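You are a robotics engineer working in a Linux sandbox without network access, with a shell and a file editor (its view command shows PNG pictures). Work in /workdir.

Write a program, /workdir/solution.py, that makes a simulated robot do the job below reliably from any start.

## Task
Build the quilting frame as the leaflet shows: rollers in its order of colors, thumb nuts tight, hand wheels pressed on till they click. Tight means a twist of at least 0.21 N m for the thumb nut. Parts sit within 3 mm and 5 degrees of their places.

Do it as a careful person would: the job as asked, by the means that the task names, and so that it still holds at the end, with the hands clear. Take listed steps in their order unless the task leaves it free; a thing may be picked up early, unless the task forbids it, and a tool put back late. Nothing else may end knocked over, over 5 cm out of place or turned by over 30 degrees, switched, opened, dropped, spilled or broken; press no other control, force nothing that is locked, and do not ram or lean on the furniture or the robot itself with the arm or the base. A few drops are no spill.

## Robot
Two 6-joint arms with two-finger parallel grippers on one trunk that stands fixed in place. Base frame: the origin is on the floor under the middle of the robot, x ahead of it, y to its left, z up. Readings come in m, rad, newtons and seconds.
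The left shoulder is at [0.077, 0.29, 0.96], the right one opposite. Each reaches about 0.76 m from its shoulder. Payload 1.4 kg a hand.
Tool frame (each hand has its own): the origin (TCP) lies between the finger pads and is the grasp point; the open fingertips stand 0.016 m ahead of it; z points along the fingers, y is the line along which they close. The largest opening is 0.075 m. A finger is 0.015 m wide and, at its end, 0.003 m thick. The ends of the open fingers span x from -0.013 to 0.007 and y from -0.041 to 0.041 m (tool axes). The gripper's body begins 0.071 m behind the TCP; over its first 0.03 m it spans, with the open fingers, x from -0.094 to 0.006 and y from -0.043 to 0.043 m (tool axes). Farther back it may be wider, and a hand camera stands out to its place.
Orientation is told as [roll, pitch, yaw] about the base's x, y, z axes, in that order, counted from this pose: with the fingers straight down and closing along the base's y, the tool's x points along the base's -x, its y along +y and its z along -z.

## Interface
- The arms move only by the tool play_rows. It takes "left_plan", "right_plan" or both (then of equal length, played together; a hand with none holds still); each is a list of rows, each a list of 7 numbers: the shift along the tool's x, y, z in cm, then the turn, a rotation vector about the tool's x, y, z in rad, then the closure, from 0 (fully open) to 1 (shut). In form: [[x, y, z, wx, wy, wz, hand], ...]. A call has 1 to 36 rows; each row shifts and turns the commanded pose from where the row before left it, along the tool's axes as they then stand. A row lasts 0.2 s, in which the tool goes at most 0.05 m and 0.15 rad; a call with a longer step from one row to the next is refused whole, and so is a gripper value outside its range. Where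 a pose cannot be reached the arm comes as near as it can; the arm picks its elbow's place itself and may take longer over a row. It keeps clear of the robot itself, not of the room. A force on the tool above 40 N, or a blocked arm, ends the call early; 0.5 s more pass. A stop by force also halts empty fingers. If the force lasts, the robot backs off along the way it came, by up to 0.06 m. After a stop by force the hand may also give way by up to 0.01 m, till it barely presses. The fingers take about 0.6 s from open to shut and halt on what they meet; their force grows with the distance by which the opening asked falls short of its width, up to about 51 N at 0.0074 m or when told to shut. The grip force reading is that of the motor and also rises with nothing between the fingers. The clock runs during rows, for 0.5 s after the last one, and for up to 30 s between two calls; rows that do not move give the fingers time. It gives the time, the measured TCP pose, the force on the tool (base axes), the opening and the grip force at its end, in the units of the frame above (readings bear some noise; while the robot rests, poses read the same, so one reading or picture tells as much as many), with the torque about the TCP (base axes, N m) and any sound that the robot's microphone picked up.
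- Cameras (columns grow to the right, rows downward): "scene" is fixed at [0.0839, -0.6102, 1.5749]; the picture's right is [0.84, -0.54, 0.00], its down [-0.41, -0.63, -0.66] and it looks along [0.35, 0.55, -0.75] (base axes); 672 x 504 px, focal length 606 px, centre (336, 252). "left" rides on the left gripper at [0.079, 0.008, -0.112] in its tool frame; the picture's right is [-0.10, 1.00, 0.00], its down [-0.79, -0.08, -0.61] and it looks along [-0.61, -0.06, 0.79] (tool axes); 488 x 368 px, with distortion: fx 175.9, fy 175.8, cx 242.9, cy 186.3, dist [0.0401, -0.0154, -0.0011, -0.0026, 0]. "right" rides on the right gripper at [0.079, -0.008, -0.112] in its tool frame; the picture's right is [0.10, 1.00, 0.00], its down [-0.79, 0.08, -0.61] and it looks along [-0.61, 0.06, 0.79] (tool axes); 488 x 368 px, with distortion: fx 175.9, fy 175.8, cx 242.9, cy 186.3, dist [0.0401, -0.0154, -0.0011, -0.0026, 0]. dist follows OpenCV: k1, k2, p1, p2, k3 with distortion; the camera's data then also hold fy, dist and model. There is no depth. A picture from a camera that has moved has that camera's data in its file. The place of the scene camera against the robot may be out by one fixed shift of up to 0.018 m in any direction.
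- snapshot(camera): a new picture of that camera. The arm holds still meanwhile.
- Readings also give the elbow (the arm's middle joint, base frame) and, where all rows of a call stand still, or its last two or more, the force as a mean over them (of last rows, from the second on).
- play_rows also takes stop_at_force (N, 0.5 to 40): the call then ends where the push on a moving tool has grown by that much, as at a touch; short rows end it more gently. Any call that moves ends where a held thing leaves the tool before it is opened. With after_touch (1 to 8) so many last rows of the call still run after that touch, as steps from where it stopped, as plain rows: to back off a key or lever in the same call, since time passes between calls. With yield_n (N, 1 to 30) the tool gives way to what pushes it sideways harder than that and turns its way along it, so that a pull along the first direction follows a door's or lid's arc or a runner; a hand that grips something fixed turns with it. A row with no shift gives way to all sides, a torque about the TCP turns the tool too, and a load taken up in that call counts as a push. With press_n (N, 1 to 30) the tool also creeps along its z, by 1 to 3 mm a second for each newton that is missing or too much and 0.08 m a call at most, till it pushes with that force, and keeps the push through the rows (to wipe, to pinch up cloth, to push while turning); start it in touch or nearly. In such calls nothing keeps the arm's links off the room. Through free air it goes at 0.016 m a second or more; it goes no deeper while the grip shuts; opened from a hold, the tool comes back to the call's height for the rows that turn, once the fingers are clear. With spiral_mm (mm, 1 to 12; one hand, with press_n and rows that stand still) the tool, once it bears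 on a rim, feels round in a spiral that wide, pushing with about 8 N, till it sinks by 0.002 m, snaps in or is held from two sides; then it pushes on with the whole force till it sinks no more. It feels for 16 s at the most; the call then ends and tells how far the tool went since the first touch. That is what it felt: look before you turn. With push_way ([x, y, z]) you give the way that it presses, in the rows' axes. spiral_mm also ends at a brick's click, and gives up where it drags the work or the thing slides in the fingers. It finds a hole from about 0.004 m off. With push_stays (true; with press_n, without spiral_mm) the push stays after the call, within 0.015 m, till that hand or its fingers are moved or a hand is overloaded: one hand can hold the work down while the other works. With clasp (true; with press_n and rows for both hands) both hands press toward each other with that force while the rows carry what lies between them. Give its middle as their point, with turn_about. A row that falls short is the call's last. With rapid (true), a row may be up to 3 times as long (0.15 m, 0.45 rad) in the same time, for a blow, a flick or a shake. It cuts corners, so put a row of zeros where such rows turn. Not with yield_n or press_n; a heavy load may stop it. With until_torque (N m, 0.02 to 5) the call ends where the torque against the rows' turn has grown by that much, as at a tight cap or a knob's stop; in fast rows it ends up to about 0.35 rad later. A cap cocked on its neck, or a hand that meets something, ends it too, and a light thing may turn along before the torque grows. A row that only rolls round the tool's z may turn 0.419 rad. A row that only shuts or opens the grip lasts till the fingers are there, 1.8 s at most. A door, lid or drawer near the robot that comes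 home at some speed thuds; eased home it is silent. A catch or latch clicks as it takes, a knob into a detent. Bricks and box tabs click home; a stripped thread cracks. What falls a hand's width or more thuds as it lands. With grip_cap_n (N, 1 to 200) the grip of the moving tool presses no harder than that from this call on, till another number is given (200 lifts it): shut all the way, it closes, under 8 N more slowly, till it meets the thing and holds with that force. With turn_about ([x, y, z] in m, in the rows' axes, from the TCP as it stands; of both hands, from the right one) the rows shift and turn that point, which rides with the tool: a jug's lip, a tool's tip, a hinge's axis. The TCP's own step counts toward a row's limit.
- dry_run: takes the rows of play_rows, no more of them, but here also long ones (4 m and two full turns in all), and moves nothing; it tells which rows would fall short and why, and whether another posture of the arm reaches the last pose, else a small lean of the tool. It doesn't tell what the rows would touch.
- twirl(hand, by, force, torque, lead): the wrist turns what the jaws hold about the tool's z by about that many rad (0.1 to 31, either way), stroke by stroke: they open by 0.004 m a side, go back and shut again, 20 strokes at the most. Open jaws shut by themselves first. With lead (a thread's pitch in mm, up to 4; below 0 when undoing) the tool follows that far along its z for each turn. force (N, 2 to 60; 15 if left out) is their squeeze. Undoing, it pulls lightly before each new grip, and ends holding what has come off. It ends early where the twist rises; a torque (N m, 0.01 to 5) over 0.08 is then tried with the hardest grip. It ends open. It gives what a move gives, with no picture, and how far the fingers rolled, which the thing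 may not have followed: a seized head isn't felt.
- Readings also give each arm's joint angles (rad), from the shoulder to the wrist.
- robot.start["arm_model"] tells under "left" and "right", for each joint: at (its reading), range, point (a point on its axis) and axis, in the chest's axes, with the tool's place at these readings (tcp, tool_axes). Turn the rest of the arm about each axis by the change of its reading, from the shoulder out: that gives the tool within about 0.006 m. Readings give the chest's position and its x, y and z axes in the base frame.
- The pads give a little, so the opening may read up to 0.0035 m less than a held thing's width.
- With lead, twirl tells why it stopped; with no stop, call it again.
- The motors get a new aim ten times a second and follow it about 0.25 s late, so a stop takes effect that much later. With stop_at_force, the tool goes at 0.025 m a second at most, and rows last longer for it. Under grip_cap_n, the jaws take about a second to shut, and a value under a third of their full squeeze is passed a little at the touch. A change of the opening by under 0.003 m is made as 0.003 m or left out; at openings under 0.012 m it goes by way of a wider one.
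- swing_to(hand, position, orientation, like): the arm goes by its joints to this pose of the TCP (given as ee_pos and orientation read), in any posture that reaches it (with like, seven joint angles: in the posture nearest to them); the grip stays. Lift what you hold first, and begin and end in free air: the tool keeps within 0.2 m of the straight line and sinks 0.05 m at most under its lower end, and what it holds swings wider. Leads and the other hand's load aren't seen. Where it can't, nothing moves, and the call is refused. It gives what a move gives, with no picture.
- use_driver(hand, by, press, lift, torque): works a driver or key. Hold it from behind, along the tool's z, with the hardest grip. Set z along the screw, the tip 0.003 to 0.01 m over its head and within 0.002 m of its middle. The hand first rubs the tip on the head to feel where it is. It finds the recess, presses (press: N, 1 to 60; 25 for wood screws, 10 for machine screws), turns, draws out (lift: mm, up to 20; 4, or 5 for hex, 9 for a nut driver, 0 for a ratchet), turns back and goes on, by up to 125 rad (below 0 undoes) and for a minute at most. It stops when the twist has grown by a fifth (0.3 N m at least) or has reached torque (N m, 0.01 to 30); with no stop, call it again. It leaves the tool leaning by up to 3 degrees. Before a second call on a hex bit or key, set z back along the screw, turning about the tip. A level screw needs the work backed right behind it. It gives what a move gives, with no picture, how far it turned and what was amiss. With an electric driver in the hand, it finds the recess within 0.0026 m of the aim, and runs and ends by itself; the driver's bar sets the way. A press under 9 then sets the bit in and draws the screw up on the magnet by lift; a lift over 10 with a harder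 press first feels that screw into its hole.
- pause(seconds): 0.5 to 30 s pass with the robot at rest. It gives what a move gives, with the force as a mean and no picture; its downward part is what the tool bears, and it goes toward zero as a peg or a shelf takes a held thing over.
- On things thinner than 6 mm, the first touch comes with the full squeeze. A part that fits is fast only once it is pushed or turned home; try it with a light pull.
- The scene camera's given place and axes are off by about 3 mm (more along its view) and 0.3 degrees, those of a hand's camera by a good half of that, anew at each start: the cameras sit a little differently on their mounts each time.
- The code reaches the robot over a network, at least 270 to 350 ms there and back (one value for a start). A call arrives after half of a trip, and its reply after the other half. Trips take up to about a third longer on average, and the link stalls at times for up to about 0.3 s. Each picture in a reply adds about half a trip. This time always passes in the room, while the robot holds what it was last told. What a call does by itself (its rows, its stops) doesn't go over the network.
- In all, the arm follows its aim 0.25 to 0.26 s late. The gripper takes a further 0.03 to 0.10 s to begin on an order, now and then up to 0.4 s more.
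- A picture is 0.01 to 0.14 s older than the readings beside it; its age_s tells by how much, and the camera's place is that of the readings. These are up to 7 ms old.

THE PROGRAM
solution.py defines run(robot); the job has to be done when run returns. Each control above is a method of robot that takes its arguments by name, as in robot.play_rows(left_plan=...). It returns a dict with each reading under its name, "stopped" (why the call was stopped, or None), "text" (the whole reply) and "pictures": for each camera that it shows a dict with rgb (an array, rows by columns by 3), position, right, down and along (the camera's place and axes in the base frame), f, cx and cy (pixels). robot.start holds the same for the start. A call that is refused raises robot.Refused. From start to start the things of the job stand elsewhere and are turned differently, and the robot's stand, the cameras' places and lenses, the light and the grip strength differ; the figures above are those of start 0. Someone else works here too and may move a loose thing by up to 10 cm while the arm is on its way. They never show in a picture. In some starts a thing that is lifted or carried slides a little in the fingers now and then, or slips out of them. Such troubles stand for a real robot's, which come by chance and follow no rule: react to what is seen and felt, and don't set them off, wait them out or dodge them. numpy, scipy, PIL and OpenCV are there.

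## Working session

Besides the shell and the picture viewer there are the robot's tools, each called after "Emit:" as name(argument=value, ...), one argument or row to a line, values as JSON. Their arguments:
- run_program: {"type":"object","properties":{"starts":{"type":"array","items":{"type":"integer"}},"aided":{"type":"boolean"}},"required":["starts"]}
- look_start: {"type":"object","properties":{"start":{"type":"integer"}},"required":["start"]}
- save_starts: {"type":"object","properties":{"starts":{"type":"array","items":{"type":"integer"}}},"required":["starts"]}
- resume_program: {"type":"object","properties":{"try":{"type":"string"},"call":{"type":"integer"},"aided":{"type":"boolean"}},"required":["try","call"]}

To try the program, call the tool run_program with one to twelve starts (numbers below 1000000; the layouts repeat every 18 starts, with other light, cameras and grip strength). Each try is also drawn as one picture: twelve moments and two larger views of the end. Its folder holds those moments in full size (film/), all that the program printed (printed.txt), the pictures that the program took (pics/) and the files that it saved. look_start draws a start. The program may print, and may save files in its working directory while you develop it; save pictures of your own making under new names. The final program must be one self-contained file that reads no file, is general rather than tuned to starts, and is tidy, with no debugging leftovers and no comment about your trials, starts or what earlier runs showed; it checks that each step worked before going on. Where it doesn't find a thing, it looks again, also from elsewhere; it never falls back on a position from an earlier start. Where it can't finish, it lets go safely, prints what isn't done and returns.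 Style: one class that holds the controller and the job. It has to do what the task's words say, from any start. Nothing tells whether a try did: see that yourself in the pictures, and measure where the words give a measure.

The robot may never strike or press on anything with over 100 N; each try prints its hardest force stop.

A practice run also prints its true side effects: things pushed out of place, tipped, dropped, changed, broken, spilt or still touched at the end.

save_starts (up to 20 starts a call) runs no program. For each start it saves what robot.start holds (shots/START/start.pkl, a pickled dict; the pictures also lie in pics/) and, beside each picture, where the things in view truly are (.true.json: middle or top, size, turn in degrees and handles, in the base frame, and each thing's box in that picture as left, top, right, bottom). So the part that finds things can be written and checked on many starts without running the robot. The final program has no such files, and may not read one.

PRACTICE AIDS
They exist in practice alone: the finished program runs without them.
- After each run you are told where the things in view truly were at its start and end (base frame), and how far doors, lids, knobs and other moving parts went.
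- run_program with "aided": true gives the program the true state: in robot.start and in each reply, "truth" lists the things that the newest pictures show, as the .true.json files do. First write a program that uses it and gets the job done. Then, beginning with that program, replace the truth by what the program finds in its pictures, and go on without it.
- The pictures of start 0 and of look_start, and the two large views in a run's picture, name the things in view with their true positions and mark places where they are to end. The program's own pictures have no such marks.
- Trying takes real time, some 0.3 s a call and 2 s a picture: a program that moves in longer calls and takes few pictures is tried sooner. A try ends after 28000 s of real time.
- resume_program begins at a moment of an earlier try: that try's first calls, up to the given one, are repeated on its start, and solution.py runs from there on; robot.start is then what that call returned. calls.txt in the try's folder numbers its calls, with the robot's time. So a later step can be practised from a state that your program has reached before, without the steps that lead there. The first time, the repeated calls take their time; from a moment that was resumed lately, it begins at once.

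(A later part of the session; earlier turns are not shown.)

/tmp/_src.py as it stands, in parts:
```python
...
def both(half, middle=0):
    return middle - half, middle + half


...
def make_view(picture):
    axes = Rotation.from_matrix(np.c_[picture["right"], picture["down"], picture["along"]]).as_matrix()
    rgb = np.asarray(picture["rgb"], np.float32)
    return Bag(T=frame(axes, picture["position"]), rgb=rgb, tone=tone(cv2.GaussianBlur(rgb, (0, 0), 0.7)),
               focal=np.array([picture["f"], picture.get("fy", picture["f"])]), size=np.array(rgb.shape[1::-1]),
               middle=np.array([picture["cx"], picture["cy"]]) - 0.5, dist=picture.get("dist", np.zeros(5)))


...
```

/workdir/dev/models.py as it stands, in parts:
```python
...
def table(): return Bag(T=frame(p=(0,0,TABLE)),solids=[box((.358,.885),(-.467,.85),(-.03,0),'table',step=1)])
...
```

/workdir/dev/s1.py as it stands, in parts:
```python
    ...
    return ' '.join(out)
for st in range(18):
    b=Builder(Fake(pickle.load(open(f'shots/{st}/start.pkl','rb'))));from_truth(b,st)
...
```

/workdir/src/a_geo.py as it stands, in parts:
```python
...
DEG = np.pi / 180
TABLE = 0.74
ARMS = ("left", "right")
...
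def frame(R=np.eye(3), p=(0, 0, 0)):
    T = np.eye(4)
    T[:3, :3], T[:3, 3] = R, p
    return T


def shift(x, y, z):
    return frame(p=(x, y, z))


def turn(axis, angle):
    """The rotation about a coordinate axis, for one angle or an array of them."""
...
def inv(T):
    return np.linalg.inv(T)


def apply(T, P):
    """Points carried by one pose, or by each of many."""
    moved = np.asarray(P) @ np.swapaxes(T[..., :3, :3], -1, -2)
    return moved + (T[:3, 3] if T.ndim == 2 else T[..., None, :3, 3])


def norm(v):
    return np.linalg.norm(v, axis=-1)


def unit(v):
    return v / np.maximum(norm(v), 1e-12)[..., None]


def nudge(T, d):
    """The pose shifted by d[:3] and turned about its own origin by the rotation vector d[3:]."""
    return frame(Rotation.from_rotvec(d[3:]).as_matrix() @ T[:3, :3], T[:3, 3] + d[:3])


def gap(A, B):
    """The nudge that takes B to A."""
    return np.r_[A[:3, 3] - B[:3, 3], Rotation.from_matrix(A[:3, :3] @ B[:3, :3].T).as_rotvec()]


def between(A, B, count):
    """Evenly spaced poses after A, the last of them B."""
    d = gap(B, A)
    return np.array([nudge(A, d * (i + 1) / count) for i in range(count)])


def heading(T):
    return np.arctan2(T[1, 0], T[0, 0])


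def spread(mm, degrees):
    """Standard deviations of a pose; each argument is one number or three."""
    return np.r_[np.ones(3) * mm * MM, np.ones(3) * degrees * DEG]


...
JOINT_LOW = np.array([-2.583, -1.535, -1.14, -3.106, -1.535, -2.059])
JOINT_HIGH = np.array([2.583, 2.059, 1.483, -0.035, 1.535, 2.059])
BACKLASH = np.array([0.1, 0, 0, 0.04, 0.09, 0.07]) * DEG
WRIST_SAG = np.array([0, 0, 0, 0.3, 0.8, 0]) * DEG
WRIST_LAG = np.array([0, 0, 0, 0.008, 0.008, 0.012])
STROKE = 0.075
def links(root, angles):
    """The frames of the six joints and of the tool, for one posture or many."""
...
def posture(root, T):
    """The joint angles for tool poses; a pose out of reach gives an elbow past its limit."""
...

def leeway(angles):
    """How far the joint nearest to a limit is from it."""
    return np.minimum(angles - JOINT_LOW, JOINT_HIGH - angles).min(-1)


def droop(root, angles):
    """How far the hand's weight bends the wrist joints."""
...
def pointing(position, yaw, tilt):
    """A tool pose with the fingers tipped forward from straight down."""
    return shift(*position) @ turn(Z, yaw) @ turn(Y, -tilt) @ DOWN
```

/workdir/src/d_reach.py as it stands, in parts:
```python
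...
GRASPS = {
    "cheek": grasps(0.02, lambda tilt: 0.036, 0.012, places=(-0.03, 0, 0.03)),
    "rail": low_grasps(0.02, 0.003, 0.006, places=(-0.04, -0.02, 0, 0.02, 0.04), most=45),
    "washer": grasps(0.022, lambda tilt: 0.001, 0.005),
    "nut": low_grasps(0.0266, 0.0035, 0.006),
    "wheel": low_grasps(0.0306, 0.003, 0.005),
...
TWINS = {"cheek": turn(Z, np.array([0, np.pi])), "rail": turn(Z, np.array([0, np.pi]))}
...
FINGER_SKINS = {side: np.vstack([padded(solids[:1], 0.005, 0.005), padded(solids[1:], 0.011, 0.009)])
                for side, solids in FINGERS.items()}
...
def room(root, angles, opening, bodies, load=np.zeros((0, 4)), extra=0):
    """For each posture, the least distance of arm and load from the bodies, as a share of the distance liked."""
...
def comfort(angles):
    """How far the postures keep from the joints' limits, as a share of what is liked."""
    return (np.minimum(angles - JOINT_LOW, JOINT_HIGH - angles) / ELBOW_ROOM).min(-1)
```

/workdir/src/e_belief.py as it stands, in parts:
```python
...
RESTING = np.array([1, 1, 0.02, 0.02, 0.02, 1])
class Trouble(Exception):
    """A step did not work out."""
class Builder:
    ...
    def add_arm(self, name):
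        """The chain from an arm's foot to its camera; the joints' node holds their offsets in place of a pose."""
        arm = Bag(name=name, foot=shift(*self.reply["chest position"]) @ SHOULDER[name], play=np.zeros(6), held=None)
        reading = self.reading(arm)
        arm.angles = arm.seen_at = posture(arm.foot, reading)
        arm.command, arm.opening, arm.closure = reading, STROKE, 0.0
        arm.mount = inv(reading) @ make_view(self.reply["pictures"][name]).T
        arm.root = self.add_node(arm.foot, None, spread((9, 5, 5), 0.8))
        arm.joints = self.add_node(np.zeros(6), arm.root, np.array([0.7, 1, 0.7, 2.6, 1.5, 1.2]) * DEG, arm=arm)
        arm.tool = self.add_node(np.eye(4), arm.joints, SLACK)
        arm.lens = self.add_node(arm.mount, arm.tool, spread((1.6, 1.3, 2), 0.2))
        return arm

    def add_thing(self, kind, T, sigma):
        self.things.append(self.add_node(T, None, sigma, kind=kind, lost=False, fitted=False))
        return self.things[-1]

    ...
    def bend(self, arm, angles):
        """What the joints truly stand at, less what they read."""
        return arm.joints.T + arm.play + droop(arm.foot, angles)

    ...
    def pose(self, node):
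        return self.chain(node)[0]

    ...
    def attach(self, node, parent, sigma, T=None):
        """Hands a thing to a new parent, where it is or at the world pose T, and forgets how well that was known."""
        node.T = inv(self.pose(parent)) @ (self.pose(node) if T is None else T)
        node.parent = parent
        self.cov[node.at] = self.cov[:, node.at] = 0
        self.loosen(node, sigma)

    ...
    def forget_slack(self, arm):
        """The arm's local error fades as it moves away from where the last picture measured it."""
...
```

```bash
cd /workdir; sed -i 's/for st in range(18):/for st in map(int,sys.argv[3].split(",")):/' dev/s1.py; for a in "0 0" ".51 -15" ".55 -15" ".52 -22"; do echo "== $a"; python3 dev/s1.py $a 1,4,6,13,16 | grep -v -e nut -e wash -e rail; done;  python3 dev/s1.py 0 0 11
```

```text
== 0 0
-- 1 [ 0.542 -0.01 ] -3
  cheek ['l -0.3(-0.2,0.6) r 0.6(0.8,0.6)', 'l -0.5(-0.5,0.6) r 0.6(0.8,0.6)']
  roll ['l -0.2(1.0,1.0) r -0.1(-0.1,1.0)', 'l 0.2(1.0,1.0) r -0.5(-0.5,1.0)', 'l 0.2(1.0,1.0) r -0.0(-0.0,1.0)']
-- 4 [ 0.537 -0.014] -7
  cheek ['l -0.5(-0.5,0.6) r 0.3(0.8,0.6)', 'l -0.5(-0.5,0.6) r 0.6(0.8,0.6)']
  roll ['l 0.2(1.0,1.0) r -0.1(-0.1,1.0)', 'l 0.2(1.0,1.0) r -0.5(-0.5,1.0)', 'l 0.4(1.0,1.0) r -0.0(-0.0,1.0)']
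-- 6 [ 0.539 -0.027] -5
  cheek ['l -0.5(-0.5,0.6) r 0.6(0.8,0.6)', 'l -0.5(-0.5,0.6) r 0.6(0.8,0.6)']
  roll ['l -0.2(1.0,1.0) r 0.0(0.0,1.0)', 'l -0.1(1.0,1.0) r -0.5(-0.5,1.0)', 'l 0.2(1.0,1.0) r 0.2(0.2,1.0)']
-- 13 [ 0.534 -0.014] -5
  cheek ['l -0.5(-0.5,0.6) r 0.6(0.8,0.6)', 'l -0.5(-0.5,0.6) r 0.6(0.8,0.6)']
  roll ['l -0.2(1.0,1.0) r 0.1(0.1,1.0)', 'l 0.1(1.0,1.0) r -0.3(-0.3,1.0)', 'l 0.2(1.0,1.0) r 0.1(0.1,1.0)']
-- 16 [ 0.556 -0.01 ] -1
  cheek ['l -0.5(-0.5,0.6) r 0.6(0.8,0.6)', 'l -0.5(-0.5,0.6) r 0.6(0.8,0.6)']
  roll ['l -0.4(1.0,1.0) r 0.1(0.1,1.0)', 'l -0.3(1.0,1.0) r -0.5(-0.5,1.0)', 'l 0.1(1.0,1.0) r 0.2(0.2,1.0)']
== .51 -15
-- 1 [ 0.51 -0.01] -3
  cheek ['l -0.3(-0.2,0.6) r 0.3(0.8,0.3)', 'l -0.5(-0.5,0.6) r 0.6(0.8,0.6)']
  roll ['l 0.7(1.0,1.0) r -0.1(-0.1,1.0)', 'l 0.9(1.0,1.0) r -0.5(-0.5,1.0)', 'l 1.0(1.0,1.0) r -0.0(-0.0,1.0)']
-- 4 [ 0.51  -0.014] -7
  cheek ['l -0.5(-0.5,0.6) r 0.3(0.8,0.5)', 'l -0.5(-0.5,0.6) r 0.6(0.8,0.6)']
  roll ['l 0.6(1.0,1.0) r -0.1(-0.1,1.0)', 'l 0.8(1.0,1.0) r -0.5(-0.5,1.0)', 'l 0.9(1.0,1.0) r -0.0(-0.0,1.0)']
-- 6 [ 0.51  -0.027] -5
  cheek ['l -0.5(-0.5,0.6) r 0.6(0.8,0.6)', 'l -0.5(-0.5,0.6) r 0.6(0.8,0.6)']
  roll ['l 0.5(1.0,1.0) r 0.0(0.0,1.0)', 'l 0.5(1.0,1.0) r -0.5(-0.5,1.0)', 'l 0.8(1.0,1.0) r 0.2(0.2,1.0)']
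-- 13 [ 0.51  -0.014] -5
  cheek ['l -0.5(-0.5,0.6) r 0.5(0.8,0.5)', 'l -0.5(-0.5,0.6) r 0.6(0.8,0.6)']
  roll ['l 0.7(1.0,1.0) r 0.1(0.1,1.0)', 'l 0.8(1.0,1.0) r -0.3(-0.3,1.0)', 'l 0.9(1.0,1.0) r 0.1(0.1,1.0)']
-- 16 [ 0.51 -0.01] -1
  cheek ['l -0.5(-0.5,0.6) r 0.3(0.8,0.3)', 'l -0.5(-0.5,0.6) r 0.6(0.8,0.6)']
  roll ['l 0.7(1.0,1.0) r 0.1(0.1,1.0)', 'l 0.7(1.0,1.0) r -0.5(-0.5,1.0)', 'l 0.9(1.0,1.0) r 0.2(0.2,1.0)']
== .55 -15
-- 1 [ 0.55 -0.01] -3
  cheek ['l -0.3(-0.2,0.6) r -0.5(0.8,-0.5)', 'l -0.5(-0.5,0.6) r 0.6(0.8,0.6)']
  roll ['l 0.9(1.0,1.0) r -0.1(-0.1,1.0)', 'l 1.0(1.0,1.0) r -0.5(-0.5,1.0)', 'l 0.4(1.0,1.0) r -0.0(-0.0,1.0)']
-- 4 [ 0.55  -0.014] -7
  cheek ['l -0.5(-0.5,0.6) r -0.5(0.8,-0.5)', 'l -0.5(-0.5,0.6) r 0.6(0.8,0.6)']
  roll ['l 0.9(1.0,1.0) r -0.1(-0.1,1.0)', 'l 0.9(1.0,1.0) r -0.5(-0.5,1.0)', 'l 0.3(1.0,1.0) r -0.0(-0.0,1.0)']
-- 6 [ 0.55  -0.027] -5
  cheek ['l -0.5(-0.5,0.6) r -0.3(0.8,-0.3)', 'l -0.5(-0.5,0.6) r 0.6(0.8,0.6)']
  roll ['l 0.8(1.0,1.0) r 0.0(0.0,1.0)', 'l 0.8(1.0,1.0) r -0.5(-0.5,1.0)', 'l 0.2(1.0,1.0) r 0.2(0.2,1.0)']
-- 13 [ 0.55  -0.014] -5
  cheek ['l -0.5(-0.5,0.6) r -0.5(0.8,-0.5)', 'l -0.5(-0.5,0.6) r 0.6(0.8,0.6)']
  roll ['l 1.0(1.0,1.0) r 0.1(0.1,1.0)', 'l 0.9(1.0,1.0) r -0.3(-0.3,1.0)', 'l 0.3(1.0,1.0) r 0.1(0.1,1.0)']
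-- 16 [ 0.55 -0.01] -1
  cheek ['l -0.5(-0.5,0.6) r -0.5(0.8,-0.5)', 'l -0.5(-0.5,0.6) r 0.6(0.8,0.6)']
  roll ['l 0.8(1.0,1.0) r 0.1(0.1,1.0)', 'l 1.0(1.0,1.0) r -0.5(-0.5,1.0)', 'l 0.2(1.0,1.0) r 0.2(0.2,1.0)']
== .52 -22
-- 1 [ 0.52 -0.01] -3
  cheek ['l -0.3(-0.2,0.6) r -0.5(0.8,-0.5)', 'l -0.5(-0.5,0.6) r 0.6(0.8,0.6)']
  roll ['l 1.0(1.0,1.0) r -0.1(-0.1,1.0)', 'l 1.0(1.0,1.0) r -0.5(-0.5,1.0)', 'l 1.0(1.0,1.0) r -0.0(-0.0,1.0)']
-- 4 [ 0.52  -0.014] -7
  cheek ['l -0.5(-0.5,0.6) r -0.5(0.8,-0.5)', 'l -0.5(-0.5,0.6) r 0.6(0.8,0.6)']
  roll ['l 1.0(1.0,1.0) r -0.1(-0.1,1.0)', 'l 1.0(1.0,1.0) r -0.5(-0.5,1.0)', 'l 1.0(1.0,1.0) r -0.0(-0.0,1.0)']
-- 6 [ 0.52  -0.027] -5
  cheek ['l -0.5(-0.5,0.6) r -0.5(0.8,-0.5)', 'l -0.5(-0.5,0.6) r 0.6(0.8,0.6)']
  roll ['l 1.0(1.0,1.0) r 0.0(0.0,1.0)', 'l 1.0(1.0,1.0) r -0.5(-0.5,1.0)', 'l 0.9(1.0,1.0) r 0.2(0.2,1.0)']
-- 13 [ 0.52  -0.014] -5
  cheek ['l -0.5(-0.5,0.6) r -0.5(0.8,-0.5)', 'l -0.5(-0.5,0.6) r 0.6(0.8,0.6)']
  roll ['l 1.0(1.0,1.0) r 0.1(0.1,1.0)', 'l 1.0(1.0,1.0) r -0.3(-0.3,1.0)', 'l 1.0(1.0,1.0) r 0.1(0.1,1.0)']
-- 16 [ 0.52 -0.01] -1
  cheek ['l -0.5(-0.5,0.6) r -0.5(0.8,-0.5)', 'l -0.5(-0.5,0.6) r 0.6(0.8,0.6)']
  roll ['l 1.0(1.0,1.0) r 0.1(0.1,1.0)', 'l 1.0(1.0,1.0) r -0.5(-0.5,1.0)', 'l 1.0(1.0,1.0) r 0.2(0.2,1.0)']
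-- 11 [ 0.379 -0.393] -48
  cheek ['l -0.5(-0.5,-0.5) r 0.6(0.8,0.6)', 'l -0.5(-0.5,-0.5) r 0.6(0.8,0.6)']
  roll ['l -0.5(0.2,1.0) r 1.0(1.0,1.0)', 'l -0.5(0.2,-0.5) r 1.0(1.0,1.0)', 'l -0.5(-0.5,-0.5) r 1.0(1.0,1.0)']
  rail ['l -0.5(-0.5,-0.5) r 0.6(0.6,1.0)', 'l -0.5(-0.5,-0.5) r 0.6(0.6,1.0)']
  wash ['l -0.5(-0.5,-0.5) r 0.2(0.2,1.0)', 'l -0.5(1.0,-0.5) r 1.0(1.0,1.0)']
  nut ['l -0.5(-0.5,-0.5) r 0.7(0.7,1.0)', 'l -0.5(-0.5,-0.5) r 0.7(0.7,1.0)', 'l -0.5(-0.5,1.0) r 0.7(0.7,1.0)']
```

```bash
cd /workdir
python3 - <<'E'
import re
s=open('src/e_belief.py').read()
s=s.replace('''        arm.command, arm.opening, arm.closure = reading, STROKE, 0.0
''','''        arm.command, arm.aim, arm.opening, arm.closure = reading, arm.angles, STROKE, 0.0
''')
open('src/e_belief.py','w').write(s)
s=open('src/a_geo.py').read()
s=s.replace('WRIST_LAG = np.array([0, 0, 0, 0.008, 0.008, 0.012])','FRICTION = np.array([0.002, 0.004, 0.005, 0.01, 0.005, 0.009])')
s=s.replace('''def leeway(angles):
    """How far the joint nearest to a limit is from it."""
    return np.minimum(angles - JOINT_LOW, JOINT_HIGH - angles).min(-1)


''','')
open('src/a_geo.py','w').write(s)
E
cat > src/f_motion.py <<'E'

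    # ------------------------------------------------------------ moving the arms

    def set_angles(self, arm, reading):
        angles = posture(arm.foot, reading)
        arm.play = np.clip(arm.play - (angles - arm.angles), -BACKLASH, BACKLASH)
        arm.angles = angles

    def note(self, reply):
        """Takes in the readings of a reply; a stop has set the commanded pose back to the measured one."""
        self.reply = reply
        for arm in self.arms.values():
            reading = self.reading(arm)
            self.set_angles(arm, reading)
            arm.opening = reply[arm.name + "_opening"]
            if reply["stopped"]:
                arm.command, arm.aim = reading, arm.angles

    def angles_for(self, arm, T):
        """What the joints must read for the tool to truly stand at these poses."""
        true = posture(arm.root.T, T @ inv(arm.tool.T))
        return true - self.bend(arm, true)

    def play(self, courses, pace=0.04, still=0, **options):
        """Runs arms together through equally many postures; a course is (arm, postures) or has closures too."""
        ways = [[arm.command, *links(arm.foot, np.asarray(postures))[-1]] for arm, postures, *_ in courses]
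        limits = (pace, (0.42 if options.get("rapid") else 0.14) * min(1, pace / 0.02))
        sizes = [[norm(gap(B, A).reshape(2, 3)) / limits for A, B in zip(way, way[1:])] for way in ways]
        counts = np.ceil(np.max(sizes, (0, 2))).clip(1).astype(int)
        plans = {}
        for (arm, postures, *closures), way in zip(courses, ways):
            closures = closures[0] if closures else [arm.closure] * len(postures)
            poses = np.concatenate([[way[0]]] + [between(A, B, n) for A, B, n in zip(way, way[1:], counts)])
            steps = inv(poses[:-1]) @ poses[1:]
            turns = Rotation.from_matrix(steps[:, :3, :3]).as_rotvec()
            rows = np.c_[100 * steps[:, :3, 3], turns, np.repeat(closures, counts)].tolist()
            arm.command, arm.aim, arm.closure = way[-1], postures[-1], float(closures[-1])
            plans[arm.name + "_plan"] = rows + [[0.0] * 6 + [arm.closure]] * still
        for first in range(0, counts.sum() + still, 36):
            self.note(self.robot.play_rows(**{key: rows[first:first + 36] for key, rows in plans.items()}, **options))
            if self.reply["stopped"]:
                return False
        return True

    def steer(self, moves, **options):
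        """One short step of each arm to its pose, commanded ahead by what the joints' friction holds back."""
        courses, aims = [], []
        for arm, T in moves:
            aim = self.angles_for(arm, T)
            lead = posture(arm.foot, arm.command) - arm.aim + 0.65 * (arm.aim - arm.angles)
            way = np.sign(aim - arm.angles)
            lead += way * np.clip(FRICTION - way * lead, 0, 1.5 * np.abs(aim - arm.angles))
            courses.append((arm, [aim + np.clip(lead, -3 * FRICTION - 0.004, 3 * FRICTION + 0.004)]))
            aims.append(aim)
        done = self.play(courses, pace=0.015, **options)
        for (arm, _), aim in zip(moves, aims):
            arm.aim = aim if done else arm.aim
        return done

    def glide(self, moves, pace=0.02, **options):
        """Moves each arm's tool along a straight line to its pose."""
        count = int(max(norm(gap(T, self.pose(arm.tool))[:3]) for arm, T in moves) / pace) + 1
        ways = [(arm, self.angles_for(arm, between(self.pose(arm.tool), T, count))) for arm, T in moves]
        return self.play([(arm, way.clip(JOINT_LOW, JOINT_HIGH)) for arm, way in ways], pace=pace * 1.2, **options)

    def set_jaws(self, openings, **options):
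        """Opens or shuts each hand to its width and waits for the fingers."""
        self.play([(arm, [posture(arm.foot, arm.command)], [np.clip(1 - width / STROKE, 0, 1)])
                   for arm, width in openings], still=2, **options)

    def obstacles(self, without=(), arms=()):
        things = [t for t in self.things if not t.lost and t.parent is None and not any(t is w for w in without)]
        bodies = [(thing.T, SHAPES[thing.kind]) for thing in things] + [(self.table.T, self.table.fence)]
        for arm in arms:
            joints = links(arm.root.T, arm.angles + arm.joints.T)
            bodies += [(joints[-1], PALM + LENS)] + [(joints[i], solids) for i, solids in LIMBS.items()]
        return bodies

    def other(self, arm):
        return self.arms[ARMS[arm.name == ARMS[0]]]

    def load(self, arm):
        """The surface of what the arm holds, in the tool's frame."""
        if arm.held is None:
            return np.zeros((0, 4))
        points = apply(arm.lens.T @ arm.held.T, SKINS[arm.held.kind])
        return np.c_[points, np.full(len(points), 0.008)]

    def route(self, arm, T, opening):
        """Postures from here to the pose: the plain swing of the joints, lifted and drawn in as far as needed."""
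        start, end = arm.angles + self.bend(arm, arm.angles), posture(arm.root.T, T @ inv(arm.tool.T))
        plain = links(arm.root.T, np.linspace(start, end, 12))[-1]
        length = norm(np.diff(plain[:, :3, 3], axis=0)).sum() + 0.2 * np.abs(end - start).max()
        count = int(length / 0.03) + 2
        plain = links(arm.root.T, np.linspace(start, end, count))[-1]
        inward = unit((arm.root.T[:3, 3] - plain[:, :3, 3]) * (1, 1, 0))
        ease = np.sin(np.linspace(0, np.pi, count))[:, None] ** 0.7
        bodies, load, best = self.obstacles(arms=[self.other(arm)]), self.load(arm), (-9, None)
        for level, drawn in ((0, 0), (0.15, 0), (0.19, 0), (0.19, 0.05), (0.23, 0.05), (0.23, 0.12), (0.28, 0.16)):
            middle = plain.copy()
            middle[:, 2, 3] = np.maximum(middle[:, 2, 3], TABLE + level)
            middle[:, :3, 3] += drawn * ease * inward
            rise, sink = (int(abs(middle[i, 2, 3] - plain[i, 2, 3]) / 0.03) + 1 for i in (0, -1))
            way = np.concatenate([[plain[0]], between(plain[0], middle[0], rise), middle[1:],
                                  between(middle[-1], plain[-1], sink)])
            way = posture(arm.root.T, way).clip(JOINT_LOW + 0.02, JOINT_HIGH - 0.02)
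            way = way[np.r_[True, norm(np.diff(way, axis=0)) > 1e-4]]
            fine = np.concatenate([way, (way[1:] + way[:-1]) / 2])
            free = room(arm.root.T, fine, opening, bodies, load, extra=0.008)
            merit = min(1, free.min() / np.clip(0.95 * min(free[0], free[len(way) - 1]), 0.05, 1))
            best = max(best, (merit - 0.3 * level - 0.3 * drawn, way), key=lambda option: option[0])
            if merit == 1:
                break
        if best[0] < 0.3:
            raise Trouble(f"the {arm.name} arm finds no free way")
        return best[1] - self.bend(arm, best[1])

    def travel(self, arm, T, opening=None):
        """Goes through free space to the pose, the fingers meanwhile taking the opening."""
        closure = arm.closure if opening is None else np.clip(1 - opening / STROKE, 0, 1)
        way = self.route(arm, T, max(arm.opening, opening or 0))
        closures = [arm.closure] * (len(way) // 2) + [closure] * (len(way) - len(way) // 2)
        if not self.play([(arm, way, closures)], pace=0.045, still=1):
            raise Trouble(f"the {arm.name} arm was stopped on its way: {self.reply['stopped']}")

    def park(self, arm):
        """Takes the hand out of the way, in front of its shoulder."""
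        x, y, _ = apply(inv(self.table.T), arm.foot[:3, 3])
        T = self.table.T @ pointing((x + 0.22, y, 0.24), 0, 15 * DEG)
        if norm(gap(T, self.pose(arm.tool))[:3]) > 0.03:
            self.travel(arm, T)

    def snap(self, arm=None):
        """A picture from an arm's camera or the fixed one, with the robot's state when it was taken."""
        name = arm.name if arm else "scene"
        view = make_view(self.robot.snapshot(camera=name)["pictures"][name])
        if arm:
            self.set_angles(arm, view.T @ inv(arm.mount))
        view.arm, view.camera = arm, arm.lens if arm else self.scene
        view.state = [(a.angles, a.play, a.opening) for a in self.arms.values()]
        view.T = self.pose(view.camera)
        return view

    def study(self, view):
        """Takes a picture in, also one from some time ago."""
        now = [(arm.angles, arm.play, arm.opening) for arm in self.arms.values()]
        for arm, state in zip(self.arms.values(), view.state):
            arm.angles, arm.play, arm.opening = state
        if view.arm:
            self.forget_slack(view.arm)
        self.absorb(view, view.camera)
        for arm, state in zip(self.arms.values(), now):
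            arm.angles, arm.play, arm.opening = state
        return view

    def look(self, arm=None):
        return self.study(self.snap(arm))
E
cat > src/h_handling.py <<'E'

    # ------------------------------------------------------------ taking and setting down

    def rate(self, arm, kind, T, rise, spare, bodies):
        """For each grasp of a thing at this pose: its merit, up to 1, and the twin pose that gives it."""
        grasp = GRASPS[kind]
        tools = T @ TWINS[kind] @ grasp.poses[:, None]
        angles = posture(arm.root.T, tools)
        merit = np.minimum(np.minimum(comfort(angles), comfort(posture(arm.root.T, shift(*rise) @ tools))), 1)
        good = merit > 0.15
        if good.any():
            free = room(arm.root.T, angles[good], grasp.width + 2 * spare, bodies + [(T, SHAPES[kind])])
            merit[good] = np.minimum(merit[good], free / 0.7)
        merit -= 0.02 * (angles[..., 4] ** 2 + angles[..., 5] ** 2)
        return merit.max(1), T @ TWINS[kind][merit.argmax(1)]

    def plan_carry(self, kind, start, goal, rise, bodies):
        """The arm and grasp that best take a thing from one pose to another."""
        plans = []
        for arm in self.arms.values():
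            taking, starts = self.rate(arm, kind, start, (0, 0, HOVER), GRASP_GAP, bodies)
            if taking.max() > 0.15:
                giving, goals = self.rate(arm, kind, goal, rise, RELEASE_GAP, bodies)
                merit = np.minimum(taking, giving)
                i = np.argmax(merit - GRASPS[kind].cost + 0.2 * (taking + giving))
                plans.append(Bag(arm=arm, merit=merit[i], grasp=GRASPS[kind].poses[i],
                                 start=inv(start) @ starts[i], goal=inv(goal) @ goals[i]))
        return max(plans, key=lambda plan: plan.merit, default=Bag(merit=-1))

    def descend(self, arm, target, heights):
        """Steps the tool down onto the pose that target() gives, through these heights over it."""
        for height in heights:
            if not self.steer([(arm, shift(0, 0, height) @ target())]):
                raise Trouble(f"the {arm.name} hand met something: {self.reply['stopped']}")

    def take(self, thing, plan):
        """Grips the thing as planned and lifts it."""
        arm, width = plan.arm, GRASPS[thing.kind].width

        def target():
            return thing.T @ plan.start @ plan.grasp

        self.park(self.other(arm))
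        self.travel(arm, shift(0, 0, HOVER) @ target(), width + 2 * GRASP_GAP)
        self.look(arm)
        top = apply(thing.T, SKINS[thing.kind])[:, 2].max()
        above = top + 0.004 - apply(target(), FINGER_SKINS[1][:, :3])[:, 2].min()
        self.glide([(arm, shift(0, 0, above + 0.004) @ target())])
        self.descend(arm, target, [above])
        self.look(arm)
        self.descend(arm, target, [0.5 * above, 0.003, 0])
        self.set_jaws([(arm, 0)])
        if abs(arm.opening - width + 0.0015) > 0.003:
            raise Trouble(f"the fingers shut to {arm.opening:.4f} m on the {thing.kind}")
        held = inv(self.pose(arm.tool)) @ thing.T @ plan.start
        self.attach(thing, arm.lens, spread(0.8, 1), self.pose(arm.tool) @ self.centred(held, thing.kind))
        arm.held = thing
        self.glide([(arm, shift(0, 0, HOVER) @ self.pose(arm.tool))], still=1)
        self.look(arm)

    @staticmethod
    def centred(held, kind):
        """A thing's pose in the tool's frame once the fingers have squared it between them."""
        axis = held[:3, Z] if kind in ("washer", "nut", "wheel") else held[:3, X]
        held = nudge(held, np.r_[0, -held[1, 3], 0, np.cross(axis, unit(axis * (1, 0, 1)))])
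        if kind in ("cheek", "rail"):
            held = nudge(held, np.r_[0, 0, 0, np.cross(held[:3, Z], unit(held[:3, Z] * (1, 0, 1)))])
        return held

    def tool_for(self, arm, T):
        """The tool's pose that brings what it holds to T."""
        return T @ inv(arm.lens.T @ arm.held.T)

    def release(self, arm, parent=None, T=None):
        thing = arm.held
        self.attach(thing, parent, spread(1, 1) * RESTING, T)
        arm.held = None
        self.set_jaws([(arm, GRASPS[thing.kind].width + 2 * RELEASE_GAP)])
E
cat >> src/d_reach.py <<'E'
HOVER, GRASP_GAP, RELEASE_GAP = 0.07, 0.007, 0.005


E
cat > dev/harness.py <<'E'

# ================= dev harness
import pickle, time, json, os
np.set_printoptions(precision=2, suppress=True, linewidth=200)
U = np.array([1e3]*3+[180/np.pi]*3)
LOG = open('log.txt', 'w')
def log(*a): print(*a, file=LOG, flush=True)
KIND = {'frame base':'base','side cheek':'cheek','cap rail':'rail','washer':'washer','hand wheel':'wheel','thumb nut':'nut'}
def true_pose(t):
    k = KIND.get(t['name'], t['name'].split()[0]); c = t['centre']
    T = shift(c[0], c[1], t['foot_top_z'][0]) @ turn(Z, (t['yaw']+90)*DEG)
    if k in COLORS: T = shift(*c) @ turn(Z, (t['yaw']+90)*DEG) @ shift(.0065, 0, 0)
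    return k, T
class Proxy:
    def __init__(s, r, n=0): s.r = r; s.n = n; s.start = r.start; s.Refused = r.Refused; s.truth = r.start.get('truth'); s.rec = []
    def __getattr__(s, name):
        f = getattr(s.r, name)
        def call(**kw):
            s.n += 1; r = f(**kw)
            if r.get('truth'): s.truth = r['truth']
            s.rec.append((s.n, name, kw, {k: v for k, v in r.items() if k != 'pictures'}))
            extra = {k: v for k, v in r.items() if 'sound' in k or 'heard' in k}
            if r.get('stopped') or extra: log('   !!', s.n, name, r.get('stopped'), extra)
            return r
        return call
class Dev(Builder):
    save_views = True
    def __getstate__(s): return {k: v for k, v in vars(s).items() if k not in ('robot',)}
    def say(s, *a): log(f'[{s.robot.n} t={s.reply.get("t",0):.0f} w={time.time()-T0:.0f}]', *a)
    def checkpoint(s, name):
        s.say('CHECKPOINT', name); st = s.__getstate__(); st['reply'] = {k: v for k, v in s.reply.items() if k != 'pictures'}
        pickle.dump((s.robot.n, st), open(f'ck_{name}.pkl', 'wb'))
    def snap(s, arm=None):
        v = super().snap(arm); v.n = s.robot.n; v.truth = s.robot.truth; return v
    def absorb(s, view, camera):
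        A = s.pose(camera); held = [(a.held, a.held.T) for a in s.arms.values() if a.held]
        super().absorb(view, camera)
        s.say('look', view.n, view.arm.name if view.arm else 'scene', 'jump', gap(view.T, A)*U, ' '.join('%s%.0f/%.0f' % (t.kind[:2], t.match*10, t.shown) for t in s.things if not t.lost and t.shown > 3),
              *['held moved %s' % (gap(t.T, T)*U) for t, T in held])
        if s.save_views:
            k = 2; im = cv2.resize(view.rgb[..., ::-1].astype(np.uint8), None, fx=k, fy=k, interpolation=cv2.INTER_CUBIC)
            for e, r in view.edges:
                for p, x in zip((e.pixels+.5)*k-.5, np.abs(r)):
                    if abs(p).max() < 5000: cv2.circle(im, tuple(np.rint(p*8).astype(int)), 6, (0,255,0) if x < .5 else (0,255,255) if x < 1 else (0,0,255), -1, cv2.LINE_AA, 3)
            cv2.imwrite(f'o{view.n:04d}.jpg', im[::-1, ::-1] if view.arm else im, [1, 88])
    def steer(s, moves, **o):
        r = super().steer(moves, **o)
        for arm, T in moves:
            s.say('  steer', arm.name[0], 'err', gap(s.pose(arm.tool), T)*U, 'lead', np.rint((posture(arm.foot, arm.command)-arm.angles)*1e3).astype(int), 'F', s.reply[arm.name+'_ft_force'], 'z %.1f' % ((s.pose(arm.tool)[2,3]-TABLE)*1e3))
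        return r
    def set_jaws(s, openings, **o):
        super().set_jaws(openings, **o)
        s.say('  jaws', [(a.name[0], round(w, 4), a.opening, s.reply[a.name+'_gripper_force']) for a, w in openings])
    def compare(s, thing):
        c = [true_pose(t) + (t,) for t in s.robot.truth or []]; c = [x for x in c if x[0] == thing.kind]
        if c:
            P = s.pose(thing); _, T, t = min(c, key=lambda x: norm(x[1][:3,3]-P[:3,3]))
            s.say('  truth', thing.kind, 'belief-true', (P[:3,3]-T[:3,3])*1e3, 'yaw %.1f' % (heading(P)/DEG), {k: v for k, v in t.items() if k not in ('box','size','name')})
    def aided_survey(s, turned):
        s.table = make_table(turn(Z, -45*DEG*turned) @ shift(0, 0, TABLE))
        views = [s.snap()]
        for name, spots in (('right', [(.44,-.34,-10),(.46,-.08,20)]), ('left', [(.44,.1,-10),(.46,.34,10)])):
            arm = s.arms[name]
            if turned: arm = s.arms['right']; spots = [(x,min(y,.22),a+30*(y>0)) for x,y,a in spots]
            s.park(s.other(arm))
            for x, y, a in spots:
                s.travel(arm, s.table.T @ pointing((x,y,.19), a*DEG, 10*DEG)); views.append(s.snap(arm))
            s.park(arm)
        views.append(s.snap())
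        seen = {(t['name'], tuple(t['centre'])): t for v in views for t in v.truth}; ws = []; sig = spread(1, 1)*RESTING
        for t in seen.values():
            k, T = true_pose(t)
            if k not in SHAPES or T[2,3] > .8: continue
            s.add_thing(k, T, sig)
            if k == 'washer': ws.append(T[:2,3]); wy = t['yaw']
        R = [t.T for t in s.things if t.kind in COLORS]
        s.add_thing('cradle', frame(R[0][:3,:3], np.r_[np.mean(R, 0)[:2,3], TABLE]), 2*sig)
        s.add_thing('strip', shift(*np.mean(ws, 0), TABLE) @ turn(Z, wy*DEG), sig)
        for v in views[::-1]+views[1:]: s.study(v)
        s.say([t.kind for t in s.things])
def make_table(T):
    lean = shift(.693,-.075,0) @ turn(Y, 21*DEG)
    return Bag(T=T, solid=box((.358,.885),(-.467,.85),(-.03,0),'table',T), fence=[box((-.3,.35),(.44,1),(-.5,.31),'unknown'), box((0,.1),both(.215),(0,.33),'unknown',lean)])
T0 = time.time()
def begin(robot, ck=None):
    if ck:
        n, st = pickle.load(open(ck, 'rb')); b = Dev.__new__(Dev); vars(b).update(st); b.robot = Proxy(robot, n); return b
    return Dev(Proxy(robot))
def run(robot):
    import traceback
    b = begin(robot, CK)
    try: script(b)
    except Exception: log(traceback.format_exc()); print(traceback.format_exc()[-700:])
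    finally: pickle.dump(b.robot.rec, open('rec.pkl', 'wb'))
E
cat > dev/mk.sh <<'E'
#!/bin/bash
# mk.sh script.py [checkpoint]  -> solution.py (dev build)
cd /workdir; cat src/[a-y]_*.py dev/harness.py $1 > solution.py
if [ -n "$2" ]; then echo "CK='/workdir/$2'" >> solution.py; python3 - <<P
import pickle,numpy
print('call',pickle.load(open('/workdir/$2','rb'))[0])
P
else echo "CK=None" >> solution.py; fi; python3 -m py_compile solution.py
E
chmod +x dev/mk.sh
cat > dev/x1.py <<'E'
def script(b):
    s=b.robot.start['pictures']['scene']
    turned=any(t['name']=='frame base' and t['centre'][1]<-.2 for t in b.robot.truth)
    b.aided_survey(turned);b.checkpoint('survey')
    base=[t for t in b.things if t.kind=='base'][0]
    cheeks=sorted([t for t in b.things if t.kind=='cheek'],key=lambda t:norm(t.T[:3,3]-base.T[:3,3]))
    for t,y in zip(cheeks,(.1,-.1)):
        seat=shift(0,y,BOARD_TOP)
        plan=b.plan_carry('cheek',t.T,base.T@seat,(0,0,.1),b.obstacles([t]));arm=plan.arm
        b.say('plan',arm.name,plan.merit,plan.grasp[:3,3],np.arccos(-plan.grasp[2,2])/DEG)
        b.take(t,plan);b.compare(t)
        target=lambda:b.tool_for(arm,base.T@seat@plan.goal)
        b.travel(arm,shift(0,0,.105)@target());b.look(arm);b.compare(t);b.compare(base)
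        b.descend(arm,target,[.1,.096,.093]);b.look(arm);b.compare(t)
        b.descend(arm,target,[.091,.089,.087,.085,.082,.079,.075]);b.look(arm);b.compare(t)
        b.descend(arm,target,[.065,.05,.035,.02,.01,.004,.001]);b.look(arm);b.compare(t)
        b.release(arm,None,base.T@seat@plan.goal)
        b.glide([(arm,shift(0,0,.07)@b.pose(arm.tool))],still=1);b.look(arm);b.compare(t);b.compare(base)
    b.checkpoint('cheeks')
E
dev/mk.sh dev/x1.py
```

```text
(no output)
```

Emit:
run_program(
  starts=[0],
  aided=true,
)

```text
start 0: the program ran to its end; ended at 124 s after 85 calls; force stops 0; side effects: none; picture: runs/008_start0/film.png
truly, at the start (base frame, m): frame base middle [0.548, -0.017, 0.792], turned -86.0 degrees; side cheek middle [0.537, -0.19, 0.767], turned -87.0 degrees; cap rail middle [0.533, -0.309, 0.747], turned -87.0 degrees; side cheek middle [0.545, -0.259, 0.767], turned -86.0 degrees; cap rail middle [0.507, -0.365, 0.747], turned -95.0 degrees; orange roller middle [0.551, 0.154, 0.76], turned -89.0 degrees; white roller middle [0.551, 0.258, 0.76], turned -89.0 degrees; blue roller middle [0.551, 0.206, 0.76], turned -89.0 degrees; washer middle [0.492, 0.433, 0.756], turned -6.0 degrees; washer middle [0.546, 0.427, 0.756], turned -6.0 degrees; washer middle [0.6, 0.421, 0.756], turned -6.0 degrees; washer middle [0.653, 0.415, 0.756], turned -6.0 degrees; hand wheel middle [0.418, 0.333, 0.749], turned 0.0 degrees; hand wheel middle [0.572, 0.337, 0.749], turned 7.0 degrees; hand wheel middle [0.691, 0.352, 0.749], turned 23.0 degrees; thumb nut middle [0.481, -0.429, 0.748], turned -30.0 degrees
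truly, at the end (base frame, m): frame base middle [0.548, -0.017, 0.792], turned -86.0 degrees; side cheek middle [0.542, 0.083, 0.785], turned -85.0 degrees; cap rail middle [0.533, -0.309, 0.747], turned -87.0 degrees; side cheek middle [0.555, -0.117, 0.785], turned -86.0 degrees; cap rail middle [0.507, -0.365, 0.747], turned -95.0 degrees; orange roller middle [0.551, 0.154, 0.76], turned -89.0 degrees; white roller middle [0.551, 0.258, 0.76], turned -89.0 degrees; blue roller middle [0.551, 0.206, 0.76], turned -89.0 degrees; washer middle [0.492, 0.433, 0.756], turned -6.0 degrees; washer middle [0.546, 0.427, 0.756], turned -6.0 degrees; washer middle [0.6, 0.421, 0.756], turned -6.0 degrees; washer middle [0.653, 0.415, 0.756], turned -6.0 degrees; hand wheel middle [0.418, 0.333, 0.749], turned 0.0 degrees; hand wheel middle [0.572, 0.337, 0.749], turned 7.0 degrees; hand wheel middle [0.691, 0.352, 0.749], turned 23.0 degrees; thumb nut middle [0.481, -0.429, 0.748], turned -30.0 degrees
```

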